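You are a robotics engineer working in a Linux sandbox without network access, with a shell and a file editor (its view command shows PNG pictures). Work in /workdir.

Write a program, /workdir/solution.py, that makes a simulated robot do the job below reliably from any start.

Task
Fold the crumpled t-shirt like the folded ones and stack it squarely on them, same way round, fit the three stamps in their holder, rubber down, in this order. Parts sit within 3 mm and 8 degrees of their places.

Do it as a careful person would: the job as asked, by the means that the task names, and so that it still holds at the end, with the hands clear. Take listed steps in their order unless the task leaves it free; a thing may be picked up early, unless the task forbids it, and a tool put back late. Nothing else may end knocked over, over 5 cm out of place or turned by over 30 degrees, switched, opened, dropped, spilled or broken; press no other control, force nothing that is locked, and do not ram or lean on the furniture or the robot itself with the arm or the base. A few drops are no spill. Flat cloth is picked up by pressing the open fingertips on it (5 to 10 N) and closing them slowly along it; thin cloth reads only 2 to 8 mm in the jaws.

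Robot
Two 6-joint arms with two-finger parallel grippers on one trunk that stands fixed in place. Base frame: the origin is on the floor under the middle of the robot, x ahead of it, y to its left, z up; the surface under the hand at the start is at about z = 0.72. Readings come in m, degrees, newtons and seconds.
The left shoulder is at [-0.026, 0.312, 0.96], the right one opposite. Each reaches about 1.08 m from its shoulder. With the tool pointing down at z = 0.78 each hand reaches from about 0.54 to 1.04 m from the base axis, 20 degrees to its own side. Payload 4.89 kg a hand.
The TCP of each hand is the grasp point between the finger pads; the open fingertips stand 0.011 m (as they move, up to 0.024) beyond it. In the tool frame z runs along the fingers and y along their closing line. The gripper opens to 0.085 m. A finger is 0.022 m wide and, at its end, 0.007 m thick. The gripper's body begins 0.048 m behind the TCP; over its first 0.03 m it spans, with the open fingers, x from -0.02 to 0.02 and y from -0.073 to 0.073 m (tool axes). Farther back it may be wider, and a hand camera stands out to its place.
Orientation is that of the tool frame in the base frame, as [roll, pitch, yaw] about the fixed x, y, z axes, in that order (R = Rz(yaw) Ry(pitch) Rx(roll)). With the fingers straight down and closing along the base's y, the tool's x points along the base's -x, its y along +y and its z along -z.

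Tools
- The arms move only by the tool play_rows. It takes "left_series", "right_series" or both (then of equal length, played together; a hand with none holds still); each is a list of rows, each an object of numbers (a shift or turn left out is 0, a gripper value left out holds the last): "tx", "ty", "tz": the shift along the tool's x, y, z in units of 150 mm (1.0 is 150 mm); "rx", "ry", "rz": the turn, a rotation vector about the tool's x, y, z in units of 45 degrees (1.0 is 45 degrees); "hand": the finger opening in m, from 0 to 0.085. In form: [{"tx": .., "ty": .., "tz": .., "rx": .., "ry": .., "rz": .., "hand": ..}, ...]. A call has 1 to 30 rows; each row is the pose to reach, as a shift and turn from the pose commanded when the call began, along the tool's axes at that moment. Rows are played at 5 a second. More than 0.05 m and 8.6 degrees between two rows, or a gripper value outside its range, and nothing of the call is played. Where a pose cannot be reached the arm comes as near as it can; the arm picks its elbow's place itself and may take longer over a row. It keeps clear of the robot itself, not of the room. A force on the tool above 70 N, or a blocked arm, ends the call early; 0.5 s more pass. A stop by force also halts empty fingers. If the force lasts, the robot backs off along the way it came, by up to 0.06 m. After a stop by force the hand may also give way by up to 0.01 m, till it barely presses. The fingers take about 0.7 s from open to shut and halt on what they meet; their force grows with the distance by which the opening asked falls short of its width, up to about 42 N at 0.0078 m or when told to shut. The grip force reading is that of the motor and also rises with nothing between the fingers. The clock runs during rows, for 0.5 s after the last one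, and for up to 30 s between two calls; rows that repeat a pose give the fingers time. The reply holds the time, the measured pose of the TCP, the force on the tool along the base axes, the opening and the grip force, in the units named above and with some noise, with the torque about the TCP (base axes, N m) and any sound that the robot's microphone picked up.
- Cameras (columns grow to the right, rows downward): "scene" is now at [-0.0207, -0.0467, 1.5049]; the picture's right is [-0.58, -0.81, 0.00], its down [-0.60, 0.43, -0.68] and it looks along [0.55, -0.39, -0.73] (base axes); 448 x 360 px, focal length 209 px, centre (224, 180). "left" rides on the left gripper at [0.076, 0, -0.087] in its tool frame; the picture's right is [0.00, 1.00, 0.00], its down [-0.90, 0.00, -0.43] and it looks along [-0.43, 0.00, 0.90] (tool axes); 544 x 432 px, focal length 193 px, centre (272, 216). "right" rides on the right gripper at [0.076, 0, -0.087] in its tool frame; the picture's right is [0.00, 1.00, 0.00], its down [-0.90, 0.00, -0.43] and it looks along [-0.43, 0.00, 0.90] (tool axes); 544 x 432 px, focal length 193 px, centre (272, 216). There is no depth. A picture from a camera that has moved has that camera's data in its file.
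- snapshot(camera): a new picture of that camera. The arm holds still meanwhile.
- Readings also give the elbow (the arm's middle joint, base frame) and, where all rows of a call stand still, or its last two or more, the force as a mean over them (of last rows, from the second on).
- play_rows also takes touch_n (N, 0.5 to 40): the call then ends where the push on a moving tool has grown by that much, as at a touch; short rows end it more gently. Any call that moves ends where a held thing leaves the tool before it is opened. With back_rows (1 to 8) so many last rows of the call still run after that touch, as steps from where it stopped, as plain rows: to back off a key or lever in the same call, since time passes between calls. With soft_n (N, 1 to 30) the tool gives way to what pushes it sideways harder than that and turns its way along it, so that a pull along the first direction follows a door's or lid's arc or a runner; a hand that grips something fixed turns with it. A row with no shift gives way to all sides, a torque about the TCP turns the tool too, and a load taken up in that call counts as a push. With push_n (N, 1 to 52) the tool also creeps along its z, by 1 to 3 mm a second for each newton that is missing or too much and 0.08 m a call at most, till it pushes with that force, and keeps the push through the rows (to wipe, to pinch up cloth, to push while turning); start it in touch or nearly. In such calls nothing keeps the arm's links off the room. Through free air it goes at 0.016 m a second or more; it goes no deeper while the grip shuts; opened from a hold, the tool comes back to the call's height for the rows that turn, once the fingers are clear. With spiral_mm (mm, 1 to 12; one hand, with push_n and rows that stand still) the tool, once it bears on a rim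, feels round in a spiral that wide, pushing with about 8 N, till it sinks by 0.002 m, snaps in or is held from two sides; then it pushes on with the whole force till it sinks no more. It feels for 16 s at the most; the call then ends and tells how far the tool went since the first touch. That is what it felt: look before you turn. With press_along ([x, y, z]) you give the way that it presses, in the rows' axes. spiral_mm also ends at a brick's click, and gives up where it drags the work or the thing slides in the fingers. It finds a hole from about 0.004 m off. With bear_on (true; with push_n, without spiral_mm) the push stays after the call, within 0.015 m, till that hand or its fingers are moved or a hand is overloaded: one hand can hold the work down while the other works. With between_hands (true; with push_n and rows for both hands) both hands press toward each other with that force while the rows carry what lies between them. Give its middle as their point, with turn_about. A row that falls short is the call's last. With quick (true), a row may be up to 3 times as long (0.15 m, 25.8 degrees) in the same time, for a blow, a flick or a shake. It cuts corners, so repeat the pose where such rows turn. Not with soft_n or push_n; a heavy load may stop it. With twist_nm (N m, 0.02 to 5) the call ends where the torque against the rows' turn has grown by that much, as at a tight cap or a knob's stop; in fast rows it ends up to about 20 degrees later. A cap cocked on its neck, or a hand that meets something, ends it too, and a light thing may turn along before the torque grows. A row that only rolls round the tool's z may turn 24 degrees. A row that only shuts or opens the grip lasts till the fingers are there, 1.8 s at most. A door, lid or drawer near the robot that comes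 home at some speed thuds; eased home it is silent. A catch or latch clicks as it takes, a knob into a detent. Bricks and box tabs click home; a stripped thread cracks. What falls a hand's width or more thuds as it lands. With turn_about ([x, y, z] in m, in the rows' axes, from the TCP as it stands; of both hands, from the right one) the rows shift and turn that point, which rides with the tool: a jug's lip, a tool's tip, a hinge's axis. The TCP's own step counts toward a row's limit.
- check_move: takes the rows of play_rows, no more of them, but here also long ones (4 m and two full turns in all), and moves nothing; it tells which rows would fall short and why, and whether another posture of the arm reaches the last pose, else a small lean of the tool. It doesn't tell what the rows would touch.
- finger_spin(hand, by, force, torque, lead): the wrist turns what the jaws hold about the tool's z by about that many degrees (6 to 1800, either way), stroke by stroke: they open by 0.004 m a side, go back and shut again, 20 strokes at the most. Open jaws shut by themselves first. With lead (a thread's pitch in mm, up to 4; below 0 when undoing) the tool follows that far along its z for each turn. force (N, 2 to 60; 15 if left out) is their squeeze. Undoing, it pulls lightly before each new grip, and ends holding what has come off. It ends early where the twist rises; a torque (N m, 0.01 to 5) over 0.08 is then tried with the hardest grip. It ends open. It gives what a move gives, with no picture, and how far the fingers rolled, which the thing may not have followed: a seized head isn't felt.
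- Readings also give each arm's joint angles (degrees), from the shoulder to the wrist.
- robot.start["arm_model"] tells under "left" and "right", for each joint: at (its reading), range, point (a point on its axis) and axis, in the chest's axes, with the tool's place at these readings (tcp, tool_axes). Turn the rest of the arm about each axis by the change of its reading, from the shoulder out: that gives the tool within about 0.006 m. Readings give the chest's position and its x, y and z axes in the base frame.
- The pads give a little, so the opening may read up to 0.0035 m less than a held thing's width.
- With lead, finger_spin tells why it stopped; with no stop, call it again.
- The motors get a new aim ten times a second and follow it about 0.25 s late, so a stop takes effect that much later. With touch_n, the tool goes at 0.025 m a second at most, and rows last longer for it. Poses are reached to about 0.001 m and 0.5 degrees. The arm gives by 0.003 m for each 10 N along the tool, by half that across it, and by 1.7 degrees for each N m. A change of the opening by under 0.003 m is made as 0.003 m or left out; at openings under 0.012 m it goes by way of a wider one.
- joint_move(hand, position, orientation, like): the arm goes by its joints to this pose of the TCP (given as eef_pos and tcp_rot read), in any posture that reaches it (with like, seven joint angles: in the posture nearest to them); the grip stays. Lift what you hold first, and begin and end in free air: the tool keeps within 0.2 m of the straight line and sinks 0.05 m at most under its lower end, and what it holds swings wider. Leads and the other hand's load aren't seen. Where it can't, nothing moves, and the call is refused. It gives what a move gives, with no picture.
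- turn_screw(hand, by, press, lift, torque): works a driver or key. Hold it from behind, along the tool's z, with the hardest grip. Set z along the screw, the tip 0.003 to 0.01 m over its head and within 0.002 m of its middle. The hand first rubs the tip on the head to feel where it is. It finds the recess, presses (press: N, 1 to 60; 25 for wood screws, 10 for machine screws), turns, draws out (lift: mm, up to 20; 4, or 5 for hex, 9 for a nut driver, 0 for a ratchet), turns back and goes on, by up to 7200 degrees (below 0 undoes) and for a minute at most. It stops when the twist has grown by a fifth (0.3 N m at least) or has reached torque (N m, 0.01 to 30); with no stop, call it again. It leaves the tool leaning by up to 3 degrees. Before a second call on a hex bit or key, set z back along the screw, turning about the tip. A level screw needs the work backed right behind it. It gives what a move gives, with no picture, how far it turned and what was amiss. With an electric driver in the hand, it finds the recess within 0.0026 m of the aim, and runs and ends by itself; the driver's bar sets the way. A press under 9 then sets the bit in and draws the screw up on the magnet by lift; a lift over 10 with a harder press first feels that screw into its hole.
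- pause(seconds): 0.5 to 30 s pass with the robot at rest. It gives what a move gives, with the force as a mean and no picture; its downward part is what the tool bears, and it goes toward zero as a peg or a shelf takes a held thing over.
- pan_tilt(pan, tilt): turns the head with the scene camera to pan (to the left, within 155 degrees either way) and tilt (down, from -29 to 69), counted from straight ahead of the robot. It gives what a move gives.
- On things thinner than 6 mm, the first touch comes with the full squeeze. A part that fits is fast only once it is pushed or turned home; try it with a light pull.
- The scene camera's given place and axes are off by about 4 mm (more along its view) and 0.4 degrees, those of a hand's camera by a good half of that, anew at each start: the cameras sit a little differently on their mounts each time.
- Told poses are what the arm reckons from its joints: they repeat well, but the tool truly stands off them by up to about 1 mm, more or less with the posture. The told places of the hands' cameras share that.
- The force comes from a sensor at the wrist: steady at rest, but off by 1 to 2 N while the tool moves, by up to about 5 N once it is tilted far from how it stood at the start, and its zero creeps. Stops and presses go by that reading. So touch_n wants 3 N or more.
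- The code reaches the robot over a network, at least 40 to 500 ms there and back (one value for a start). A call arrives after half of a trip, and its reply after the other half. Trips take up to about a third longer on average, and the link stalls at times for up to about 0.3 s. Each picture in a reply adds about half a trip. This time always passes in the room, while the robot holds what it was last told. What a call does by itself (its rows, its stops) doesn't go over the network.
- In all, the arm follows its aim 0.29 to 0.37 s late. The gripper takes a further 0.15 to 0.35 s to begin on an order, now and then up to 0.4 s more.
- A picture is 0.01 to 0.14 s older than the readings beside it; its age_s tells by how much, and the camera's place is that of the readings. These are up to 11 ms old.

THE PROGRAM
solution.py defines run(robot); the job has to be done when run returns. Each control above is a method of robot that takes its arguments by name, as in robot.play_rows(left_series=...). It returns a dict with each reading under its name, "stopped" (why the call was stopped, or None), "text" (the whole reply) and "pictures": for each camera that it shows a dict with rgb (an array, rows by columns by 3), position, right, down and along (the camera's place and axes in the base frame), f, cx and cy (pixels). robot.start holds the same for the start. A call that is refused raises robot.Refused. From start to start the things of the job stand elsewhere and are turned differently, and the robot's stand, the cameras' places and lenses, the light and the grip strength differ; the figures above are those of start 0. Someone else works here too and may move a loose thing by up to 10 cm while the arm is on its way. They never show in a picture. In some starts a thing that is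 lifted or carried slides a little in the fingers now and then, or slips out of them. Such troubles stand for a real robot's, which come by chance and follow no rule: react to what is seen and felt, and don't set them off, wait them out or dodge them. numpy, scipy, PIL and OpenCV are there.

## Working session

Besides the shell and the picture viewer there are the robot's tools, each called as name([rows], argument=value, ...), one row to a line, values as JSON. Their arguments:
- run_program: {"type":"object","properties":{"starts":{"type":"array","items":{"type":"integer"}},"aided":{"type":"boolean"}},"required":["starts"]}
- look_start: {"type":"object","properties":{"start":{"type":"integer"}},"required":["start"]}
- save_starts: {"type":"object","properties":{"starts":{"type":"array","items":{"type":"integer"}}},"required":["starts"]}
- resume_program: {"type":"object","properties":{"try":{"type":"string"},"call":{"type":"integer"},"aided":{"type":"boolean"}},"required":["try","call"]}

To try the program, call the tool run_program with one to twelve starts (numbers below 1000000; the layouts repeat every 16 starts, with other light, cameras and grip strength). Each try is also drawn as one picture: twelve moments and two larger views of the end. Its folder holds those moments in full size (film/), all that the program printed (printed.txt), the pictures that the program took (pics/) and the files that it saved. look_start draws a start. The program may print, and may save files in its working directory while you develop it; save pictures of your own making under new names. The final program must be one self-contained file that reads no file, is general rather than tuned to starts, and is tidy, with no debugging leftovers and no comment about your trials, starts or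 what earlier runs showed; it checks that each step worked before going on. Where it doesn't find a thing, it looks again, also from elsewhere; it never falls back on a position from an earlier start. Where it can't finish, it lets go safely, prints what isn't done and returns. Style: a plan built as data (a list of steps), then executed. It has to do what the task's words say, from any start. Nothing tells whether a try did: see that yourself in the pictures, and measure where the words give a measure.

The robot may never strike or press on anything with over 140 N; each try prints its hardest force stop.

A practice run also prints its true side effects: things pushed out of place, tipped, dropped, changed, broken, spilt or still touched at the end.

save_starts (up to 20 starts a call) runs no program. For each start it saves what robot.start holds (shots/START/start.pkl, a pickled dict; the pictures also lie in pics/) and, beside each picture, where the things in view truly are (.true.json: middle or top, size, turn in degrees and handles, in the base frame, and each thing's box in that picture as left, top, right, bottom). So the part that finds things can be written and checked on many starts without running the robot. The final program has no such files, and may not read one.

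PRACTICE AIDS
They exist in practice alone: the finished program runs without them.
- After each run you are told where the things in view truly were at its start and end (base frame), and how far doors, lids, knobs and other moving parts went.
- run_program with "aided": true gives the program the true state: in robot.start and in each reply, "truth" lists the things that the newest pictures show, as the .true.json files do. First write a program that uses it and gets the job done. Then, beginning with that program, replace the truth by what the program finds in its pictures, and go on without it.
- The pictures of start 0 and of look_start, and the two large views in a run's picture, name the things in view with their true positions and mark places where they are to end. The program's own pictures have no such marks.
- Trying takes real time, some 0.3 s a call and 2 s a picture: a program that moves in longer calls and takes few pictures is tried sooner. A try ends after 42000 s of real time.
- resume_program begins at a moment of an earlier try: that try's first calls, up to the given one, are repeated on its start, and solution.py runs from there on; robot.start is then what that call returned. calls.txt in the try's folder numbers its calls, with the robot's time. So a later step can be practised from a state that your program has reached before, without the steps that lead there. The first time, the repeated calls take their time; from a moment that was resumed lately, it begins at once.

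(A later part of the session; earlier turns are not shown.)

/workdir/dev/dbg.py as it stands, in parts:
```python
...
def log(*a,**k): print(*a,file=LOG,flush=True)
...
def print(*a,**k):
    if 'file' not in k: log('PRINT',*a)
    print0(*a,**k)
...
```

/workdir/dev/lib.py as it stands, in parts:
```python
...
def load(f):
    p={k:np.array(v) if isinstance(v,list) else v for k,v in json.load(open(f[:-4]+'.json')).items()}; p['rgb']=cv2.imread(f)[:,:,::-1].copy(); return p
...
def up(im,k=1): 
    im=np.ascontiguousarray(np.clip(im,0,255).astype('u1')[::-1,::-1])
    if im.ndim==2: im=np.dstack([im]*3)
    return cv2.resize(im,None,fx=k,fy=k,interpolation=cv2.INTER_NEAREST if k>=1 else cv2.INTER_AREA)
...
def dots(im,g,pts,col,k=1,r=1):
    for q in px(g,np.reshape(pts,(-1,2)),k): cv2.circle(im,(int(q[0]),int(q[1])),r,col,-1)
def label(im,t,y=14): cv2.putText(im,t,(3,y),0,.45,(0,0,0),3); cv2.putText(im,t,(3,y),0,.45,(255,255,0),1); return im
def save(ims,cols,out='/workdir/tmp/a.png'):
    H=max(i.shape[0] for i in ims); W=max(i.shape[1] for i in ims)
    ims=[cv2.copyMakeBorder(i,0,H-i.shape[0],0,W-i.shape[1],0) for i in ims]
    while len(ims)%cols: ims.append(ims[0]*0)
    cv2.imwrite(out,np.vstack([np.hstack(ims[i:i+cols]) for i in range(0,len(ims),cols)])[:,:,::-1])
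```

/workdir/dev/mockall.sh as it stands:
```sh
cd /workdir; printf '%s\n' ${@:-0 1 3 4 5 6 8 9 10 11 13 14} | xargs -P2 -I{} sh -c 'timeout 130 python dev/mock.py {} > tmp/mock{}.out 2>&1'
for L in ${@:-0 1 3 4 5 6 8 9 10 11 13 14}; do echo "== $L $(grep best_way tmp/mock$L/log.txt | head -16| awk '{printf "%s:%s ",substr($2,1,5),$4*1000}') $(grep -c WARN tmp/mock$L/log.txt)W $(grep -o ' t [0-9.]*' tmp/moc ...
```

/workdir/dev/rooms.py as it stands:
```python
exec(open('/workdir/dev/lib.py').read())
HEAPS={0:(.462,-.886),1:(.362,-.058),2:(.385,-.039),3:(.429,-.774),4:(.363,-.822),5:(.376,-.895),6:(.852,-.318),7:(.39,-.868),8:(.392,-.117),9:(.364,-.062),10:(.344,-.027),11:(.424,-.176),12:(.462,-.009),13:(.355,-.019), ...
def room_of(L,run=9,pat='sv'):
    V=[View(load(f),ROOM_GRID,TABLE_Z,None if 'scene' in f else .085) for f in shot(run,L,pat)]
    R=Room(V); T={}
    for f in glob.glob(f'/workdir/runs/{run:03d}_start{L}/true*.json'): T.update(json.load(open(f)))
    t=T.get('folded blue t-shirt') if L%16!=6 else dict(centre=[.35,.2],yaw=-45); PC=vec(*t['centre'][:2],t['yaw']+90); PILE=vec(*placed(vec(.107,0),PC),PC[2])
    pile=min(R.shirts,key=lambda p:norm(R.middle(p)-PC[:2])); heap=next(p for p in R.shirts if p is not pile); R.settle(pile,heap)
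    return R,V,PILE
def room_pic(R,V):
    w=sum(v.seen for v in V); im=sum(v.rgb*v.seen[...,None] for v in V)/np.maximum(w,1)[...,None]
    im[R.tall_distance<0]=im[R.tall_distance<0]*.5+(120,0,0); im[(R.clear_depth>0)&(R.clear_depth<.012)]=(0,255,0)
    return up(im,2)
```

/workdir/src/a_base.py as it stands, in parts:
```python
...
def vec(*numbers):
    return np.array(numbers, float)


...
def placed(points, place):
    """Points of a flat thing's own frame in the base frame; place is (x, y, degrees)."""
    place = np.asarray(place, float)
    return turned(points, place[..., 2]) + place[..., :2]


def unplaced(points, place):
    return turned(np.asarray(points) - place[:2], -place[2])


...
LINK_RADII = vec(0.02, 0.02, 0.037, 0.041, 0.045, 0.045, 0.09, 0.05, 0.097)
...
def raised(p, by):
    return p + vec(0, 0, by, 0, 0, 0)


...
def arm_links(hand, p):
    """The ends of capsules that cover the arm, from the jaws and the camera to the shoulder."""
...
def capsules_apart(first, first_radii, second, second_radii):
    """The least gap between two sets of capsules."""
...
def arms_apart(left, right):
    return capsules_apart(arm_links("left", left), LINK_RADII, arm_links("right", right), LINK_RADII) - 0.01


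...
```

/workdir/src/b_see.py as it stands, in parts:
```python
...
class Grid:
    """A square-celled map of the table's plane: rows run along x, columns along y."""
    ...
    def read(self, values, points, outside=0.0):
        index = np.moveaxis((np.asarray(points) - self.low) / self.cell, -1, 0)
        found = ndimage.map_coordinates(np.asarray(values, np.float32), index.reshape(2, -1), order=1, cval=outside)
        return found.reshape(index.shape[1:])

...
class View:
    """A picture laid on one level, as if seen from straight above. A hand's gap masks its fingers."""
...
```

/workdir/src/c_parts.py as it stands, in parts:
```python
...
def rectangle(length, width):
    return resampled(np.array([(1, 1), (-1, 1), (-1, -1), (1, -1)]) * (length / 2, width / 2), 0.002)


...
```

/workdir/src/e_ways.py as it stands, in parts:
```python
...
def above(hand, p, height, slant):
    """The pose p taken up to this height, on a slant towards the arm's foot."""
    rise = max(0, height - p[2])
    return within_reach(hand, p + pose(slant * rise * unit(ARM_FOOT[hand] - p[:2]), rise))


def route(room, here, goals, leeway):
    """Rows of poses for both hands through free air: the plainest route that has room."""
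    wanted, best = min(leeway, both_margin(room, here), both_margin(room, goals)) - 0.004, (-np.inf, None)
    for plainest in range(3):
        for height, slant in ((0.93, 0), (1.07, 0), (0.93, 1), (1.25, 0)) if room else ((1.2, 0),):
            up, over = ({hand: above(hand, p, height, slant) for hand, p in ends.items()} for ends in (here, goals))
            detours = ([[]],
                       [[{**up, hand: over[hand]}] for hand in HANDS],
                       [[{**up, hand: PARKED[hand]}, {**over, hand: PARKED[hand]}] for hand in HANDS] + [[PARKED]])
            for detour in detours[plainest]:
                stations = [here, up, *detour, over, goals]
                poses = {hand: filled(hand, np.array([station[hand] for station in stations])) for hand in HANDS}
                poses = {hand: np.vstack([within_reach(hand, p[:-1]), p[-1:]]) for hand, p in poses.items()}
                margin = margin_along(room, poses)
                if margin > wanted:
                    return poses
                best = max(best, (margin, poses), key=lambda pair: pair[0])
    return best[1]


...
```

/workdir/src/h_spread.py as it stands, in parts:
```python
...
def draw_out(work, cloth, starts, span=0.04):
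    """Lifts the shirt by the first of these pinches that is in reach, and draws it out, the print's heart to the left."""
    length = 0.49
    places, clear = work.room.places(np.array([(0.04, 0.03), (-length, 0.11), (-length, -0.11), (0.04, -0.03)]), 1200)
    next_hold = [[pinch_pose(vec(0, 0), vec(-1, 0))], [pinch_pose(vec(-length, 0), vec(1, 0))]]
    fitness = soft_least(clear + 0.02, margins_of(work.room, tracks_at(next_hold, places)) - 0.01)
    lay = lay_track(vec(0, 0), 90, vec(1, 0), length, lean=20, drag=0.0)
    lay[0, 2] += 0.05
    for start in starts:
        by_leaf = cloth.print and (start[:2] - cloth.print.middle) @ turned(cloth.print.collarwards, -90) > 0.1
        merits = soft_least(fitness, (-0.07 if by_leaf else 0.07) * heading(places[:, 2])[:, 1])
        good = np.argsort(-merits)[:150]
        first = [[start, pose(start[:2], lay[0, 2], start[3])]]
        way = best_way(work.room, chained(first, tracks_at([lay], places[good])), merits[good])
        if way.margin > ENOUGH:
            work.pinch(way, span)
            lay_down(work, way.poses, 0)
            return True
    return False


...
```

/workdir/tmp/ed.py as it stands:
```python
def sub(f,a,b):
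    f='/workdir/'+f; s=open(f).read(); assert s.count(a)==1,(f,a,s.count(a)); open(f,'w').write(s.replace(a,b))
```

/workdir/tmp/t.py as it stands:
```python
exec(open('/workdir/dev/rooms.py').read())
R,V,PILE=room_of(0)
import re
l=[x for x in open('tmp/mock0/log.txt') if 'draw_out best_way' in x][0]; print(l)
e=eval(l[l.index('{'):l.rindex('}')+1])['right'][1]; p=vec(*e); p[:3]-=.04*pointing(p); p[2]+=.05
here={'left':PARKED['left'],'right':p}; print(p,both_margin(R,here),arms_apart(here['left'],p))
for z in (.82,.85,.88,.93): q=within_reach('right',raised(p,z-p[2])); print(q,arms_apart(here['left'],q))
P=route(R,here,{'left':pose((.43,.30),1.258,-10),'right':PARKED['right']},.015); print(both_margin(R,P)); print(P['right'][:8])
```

```bash
cd /workdir && cat >> tmp/t.py <<'E'
for z in (.85,.88,.93):
  for sl in (1,2,3): q=above('right',p,z,sl); print(z,sl,q,arms_apart(here['left'],q))
L=arm_links('left',here['left']); Rr=arm_links('right',raised(p,.08))
print([(i,j,round(float(capsules_apart(L[i:i+1],LINK_RADII[i:i+1],Rr[j:j+1],LINK_RADII[j:j+1])),3)) for i in range(9) for j in range(9) if capsules_apart(L[i:i+1],LINK_RADII[i:i+1],Rr[j:j+1],LINK_RADII[j:j+1])<.05]); print(L[7:],Rr[:5])
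E
python tmp/t.py | tail -42
```

```text
[ 0.414   0.4906  0.8219  0.     27.13   49.92  ] 0.021012996657005803 0.021012996657005803
[ 0.414   0.4906  0.82    0.     27.13   49.92  ] 0.02108690335257736
[ 0.414   0.4906  0.85    0.     27.13   49.92  ] 0.006166209474987054
[ 0.414   0.4906  0.88    0.     27.13   49.92  ] -0.007654023137654913
[ 0.414   0.4906  0.93    0.     27.13   49.92  ] -0.015522796327173365
[ 0.021  -0.009  -0.0134  0.0126  0.0089  0.1385  0.127   0.0871  0.0924  0.0924  0.0924  0.0924  0.0924]
[[  0.414    0.4906   0.8219   0.      27.13    49.92  ]
 [  0.414    0.4906   0.8839   0.      27.13    49.92  ]
 [  0.414    0.4906   0.9459   0.      27.13    49.92  ]
 [  0.414    0.4906   1.008    0.      27.13    49.92  ]
 [  0.414    0.4906   1.07     0.      27.13    49.92  ]
 [  0.7538   0.0341   1.1025 -11.25    20.3475  37.44  ]
 [  0.7409  -0.4479   1.135  -22.5     13.565   24.96  ]
 [  0.4812  -0.7478   1.1675 -33.75     6.7825  12.48  ]]
0.85 1 [ 0.4038  0.4644  0.85    0.     27.13   49.92  ] -0.0019856015897985486
0.85 2 [ 0.3936  0.4382  0.85    0.     27.13   49.92  ] -0.004101918771175427
0.85 3 [ 0.3835  0.412   0.85    0.     27.13   49.92  ] 0.00011905846694548576
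0.88 1 [ 0.393   0.4364  0.88    0.     27.13   49.92  ] -0.019131478313909156
0.88 2 [ 0.3719  0.3823  0.88    0.     27.13   49.92  ] -0.001379296681746191
0.88 3 [ 0.3508  0.3281  0.88    0.     27.13   49.92  ] 0.036334906212718975
0.93 1 [ 0.3748  0.3898  0.93    0.     27.13   49.92  ] -0.013067352181770091
0.93 2 [ 0.3357  0.2891  0.93    0.     27.13   49.92  ] 0.05943006416920137
0.93 3 [ 0.2965  0.1883  0.93    0.     27.13   49.92  ] 0.12387039035938581
[(7, 1, 0.034), (8, 1, -0.004), (8, 2, 0.034), (8, 3, 0.042), (8, 4, 0.048)]
[[[0.2117 0.307  1.3669]
  [0.2037 0.4294 0.96  ]]

 [[0.1947 0.4288 0.96  ]
  [0.06   0.42   0.96  ]]] [[[0.402  0.4387 0.8782]
  [0.402  0.4984 0.9584]]

 [[0.3741 0.4171 0.9566]
  [0.3053 0.4411 0.9387]]

 [[0.378  0.4244 0.9512]
  [0.3013 0.2832 1.0562]]

 [[0.3173 0.3126 1.0343]
  [0.2905 0.2649 0.9507]]

 [[0.2905 0.2649 0.9507]
  [0.4074 0.1993 0.9507]]]
```

```bash
cd /workdir && python - <<'E'
exec(open('/workdir/tmp/ed.py').read())
sub('src/e_ways.py','(0.93, 1), (1.25, 0))','(0.93, 3), (1.25, 0))')
sub('src/h_spread.py','''    length = 0.49
''','''    length = 0.49
''')
E
sh dev/build.sh dev/dbg.py; sh dev/mockall.sh 0 4; grep -h WARN tmp/mock{0,4}/log.txt;  sh dev/build.sh dev/dbg.py dev/e9.py
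```

```text
1714 solution.py
== 0 draw_:20 by_en:43 lay_f:41 fold_:48 fold_:13 fold_:29 carry:59 way_t:105 way_t:118 way_t:109  0W  t 270.2
== 4 draw_:22 by_en:33 lay_f:32 fold_:42 fold_:-19 fold_:48 fold_:-7 fold_:82 fold_:33 carry:66 way_t:135 way_t:111 way_t:62  0W  t 278.2
1751 solution.py
```

run_program(starts=[0,1,4,6,10,13], aided=true)

```text
start 0: the program ran to its end; ended at 426 s after 151 calls; force stops 0; side effects: pt tee is still touched; picture: runs/014_start0/film.png
truly, at the start (base frame, m): blue t-shirt middle [0.462, -0.886, 0.755], its own corners (two of the hem, then the upper outer ends) [[0.417, -0.899, 0.723], [0.459, -0.899, 0.721], [0.518, -0.95, 0.721], [0.425, -0.788, 0.721]], the middle of its top edge [0.512, -0.863, 0.726], 20% lying open; square stamp middle [0.444, -0.35, 0.736], turned 171.0 degrees; round stamp middle [0.57, -0.093, 0.736], turned -84.0 degrees; oblong stamp middle [0.559, -0.271, 0.736], turned -21.0 degrees; folded blue t-shirt middle [0.376, -0.15, 0.751], turned -89.0 degrees; folded blue t-shirt middle [0.387, -0.157, 0.73], turned -91.0 degrees
truly, at the end (base frame, m): blue t-shirt middle [0.493, 0.443, 0.737], its own corners (two of the hem, then the upper outer ends) [[0.405, 0.241, 0.734], [0.424, 0.4, 0.722], [0.573, 0.642, 0.738], [0.432, 0.356, 0.727]], the middle of its top edge [0.561, 0.557, 0.721], 25% lying open; square stamp middle [0.444, -0.35, 0.736], turned 171.0 degrees; round stamp middle [0.57, -0.093, 0.736], turned -84.0 degrees; oblong stamp middle [0.559, -0.271, 0.736], turned -21.0 degrees; folded blue t-shirt middle [0.376, -0.15, 0.751], turned -89.0 degrees; folded blue t-shirt middle [0.387, -0.157, 0.73], turned -91.0 degrees
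fold in one side: the fingers caught no cloth
fold in one side: the fingers caught no cloth
fold the collar end over: the folded shirt is not neat
spread the shirt out on its face: a move ended early (out of reach)
spread the shirt out on its face: a move ended early (out of reach)
spread the shirt out on its face: a move ended early (out of reach)
CRASH

start 1: the program ran to its end; ended at 387 s after 186 calls; force stops 0; side effects: none; picture: runs/014_start1/film.png
truly, at the start (base frame, m): blue t-shirt middle [0.362, -0.058, 0.755], its own corners (two of the hem, then the upper outer ends) [[0.321, -0.079, 0.723], [0.362, -0.072, 0.721], [0.43, -0.11, 0.721], [0.308, 0.031, 0.721]], the middle of its top edge [0.407, -0.027, 0.727], 21% lying open; square stamp middle [0.479, 0.431, 0.736], turned 176.0 degrees; round stamp middle [0.515, 0.659, 0.736], turned -97.0 degrees; oblong stamp middle [0.515, 0.524, 0.736], turned 156.0 degrees; folded blue t-shirt middle [0.333, 0.603, 0.751], turned -89.0 degrees; folded blue t-shirt middle [0.344, 0.596, 0.73], turned -91.0 degrees; gift crate leaflet middle [0.641, -0.33, 0.853], turned 90.0 degrees; short divider middle [0.83, -0.175, 0.751], turned 180.0 degrees
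truly, at the end (base frame, m): blue t-shirt middle [0.313, 0.604, 0.778], its own corners (two of the hem, then the upper outer ends) [[0.396, 0.696, 0.779], [0.384, 0.562, 0.773], [0.321, 0.619, 0.781], [0.323, 0.631, 0.772]], the middle of its top edge [0.373, 0.605, 0.781], 27% lying open; square stamp middle [0.606, 0.674, 0.742], turned -180.0 degrees; round stamp middle [0.605, 0.595, 0.742], turned -97.0 degrees; oblong stamp middle [0.605, 0.52, 0.742], turned 90.0 degrees
All steps are done.

start 4: the program ran to its end; ended at 472 s after 160 calls; force stops 0; side effects: none; picture: runs/014_start4/film.png
truly, at the start (base frame, m): blue t-shirt middle [0.363, -0.822, 0.755], its own corners (two of the hem, then the upper outer ends) [[0.317, -0.821, 0.723], [0.356, -0.833, 0.721], [0.398, -0.9, 0.721], [0.357, -0.718, 0.721]], the middle of its top edge [0.417, -0.815, 0.726], 21% lying open; square stamp middle [0.486, -0.327, 0.736], turned 167.0 degrees; round stamp middle [0.578, -0.001, 0.736], turned 61.0 degrees; oblong stamp middle [0.574, -0.116, 0.736], turned 7.0 degrees; folded blue t-shirt middle [0.385, -0.129, 0.751], turned -84.0 degrees; folded blue t-shirt middle [0.399, -0.132, 0.73], turned -87.0 degrees
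truly, at the end (base frame, m): blue t-shirt middle [0.538, 0.4, 0.731], its own corners (two of the hem, then the upper outer ends) [[0.553, 0.406, 0.722], [0.506, 0.172, 0.732], [0.534, 0.213, 0.721], [0.556, 0.656, 0.732]], the middle of its top edge [0.57, 0.426, 0.729], 44% lying open; square stamp middle [0.486, -0.327, 0.736], turned 167.0 degrees; round stamp middle [0.578, -0.001, 0.736], turned 61.0 degrees; oblong stamp middle [0.574, -0.116, 0.736], turned 7.0 degrees
spread the shirt out on its face: the shirt will not lie flat
CRASH

start 6: the program ran to its end; ended at 455 s after 216 calls; force stops 0; side effects: none; picture: runs/014_start6/film.png
truly, at the start (base frame, m): blue t-shirt middle [0.852, -0.318, 0.755], its own corners (two of the hem, then the upper outer ends) [[0.816, -0.346, 0.723], [0.854, -0.331, 0.721], [0.928, -0.357, 0.721], [0.783, -0.24, 0.721]], the middle of its top edge [0.891, -0.279, 0.726], 21% lying open; square stamp middle [0.684, 0.273, 0.736], turned -48.0 degrees; round stamp middle [0.445, 0.363, 0.736], turned -51.0 degrees; oblong stamp middle [0.535, 0.168, 0.736], turned -61.0 degrees
truly, at the end (base frame, m): blue t-shirt middle [0.336, 0.19, 0.777], its own corners (two of the hem, then the upper outer ends) [[0.383, 0.265, 0.776], [0.427, 0.228, 0.776], [0.363, 0.117, 0.763], [0.318, 0.201, 0.777]], the middle of its top edge [0.429, 0.261, 0.773], 26% lying open; square stamp middle [0.482, 0.445, 0.742], turned -45.0 degrees; round stamp middle [0.537, 0.389, 0.742], turned -51.0 degrees; oblong stamp middle [0.59, 0.336, 0.742], turned -45.0 degrees
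All steps are done.

start 10: the program ran to its end; ended at 393 s after 177 calls; force stops 0; side effects: none; picture: runs/014_start10/film.png
truly, at the start (base frame, m): blue t-shirt middle [0.344, -0.027, 0.755], its own corners (two of the hem, then the upper outer ends) [[0.298, -0.021, 0.723], [0.336, -0.037, 0.721], [0.371, -0.108, 0.721], [0.35, 0.078, 0.721]], the middle of its top edge [0.399, -0.026, 0.726], 21% lying open; square stamp middle [0.608, 0.462, 0.736], turned 132.0 degrees; round stamp middle [0.467, 0.739, 0.736], turned -77.0 degrees; oblong stamp middle [0.465, 0.614, 0.736], turned -21.0 degrees; short divider middle [0.78, -0.125, 0.751], turned 180.0 degrees; gift crate leaflet middle [0.591, -0.28, 0.853], turned 90.0 degrees; short divider middle [0.78, -0.185, 0.751], turned 180.0 degrees; folded blue t-shirt middle [0.283, 0.653, 0.751], turned -89.0 degrees; red towel middle [0.874, 0.144, 0.745], its own corners [[0.903, 0.137, 0.724], [0.836, 0.209, 0.724], [0.862, 0.068, 0.759], [0.931, 0.014, 0.724]], 23% lying open; folded blue t-shirt middle [0.294, 0.646, 0.73], turned -91.0 degrees; greeting board middle [0.89, -0.155, 0.768], turned 90.0 degrees
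truly, at the end (base frame, m): blue t-shirt middle [0.264, 0.644, 0.779], its own corners (two of the hem, then the upper outer ends) [[0.346, 0.691, 0.776], [0.327, 0.609, 0.778], [0.268, 0.63, 0.785], [0.282, 0.689, 0.779]], the middle of its top edge [0.381, 0.656, 0.763], 23% lying open; square stamp middle [0.555, 0.725, 0.742], turned 90.0 degrees; round stamp middle [0.555, 0.645, 0.742], turned -76.0 degrees; oblong stamp middle [0.555, 0.57, 0.742], turned -90.0 degrees
All steps are done.

start 13: the program ran to its end; ended at 422 s after 188 calls; force stops 0; side effects: none; picture: runs/014_start13/film.png
truly, at the start (base frame, m): blue t-shirt middle [0.355, -0.019, 0.755], its own corners (two of the hem, then the upper outer ends) [[0.311, -0.006, 0.723], [0.346, -0.028, 0.721], [0.369, -0.103, 0.721], [0.377, 0.083, 0.721]], the middle of its top edge [0.41, -0.026, 0.727], 21% lying open; square stamp middle [0.584, 0.48, 0.736], turned -152.0 degrees; round stamp middle [0.522, 0.744, 0.736], turned -80.0 degrees; oblong stamp middle [0.47, 0.445, 0.736], turned -130.0 degrees; folded blue t-shirt middle [0.333, 0.703, 0.751], turned -89.0 degrees; gift crate leaflet middle [0.641, -0.23, 0.853], turned 90.0 degrees; short divider middle [0.83, -0.075, 0.751], turned 180.0 degrees; short divider middle [0.83, -0.135, 0.751], turned 180.0 degrees
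truly, at the end (base frame, m): blue t-shirt middle [0.31, 0.717, 0.778], its own corners (two of the hem, then the upper outer ends) [[0.41, 0.73, 0.777], [0.368, 0.65, 0.777], [0.363, 0.731, 0.786], [0.263, 0.787, 0.78]], the middle of its top edge [0.424, 0.708, 0.773], 24% lying open; square stamp middle [0.604, 0.775, 0.742], turned -180.0 degrees; round stamp middle [0.605, 0.695, 0.742], turned -79.0 degrees; oblong stamp middle [0.605, 0.621, 0.742], turned -90.0 degrees
All steps are done.
```

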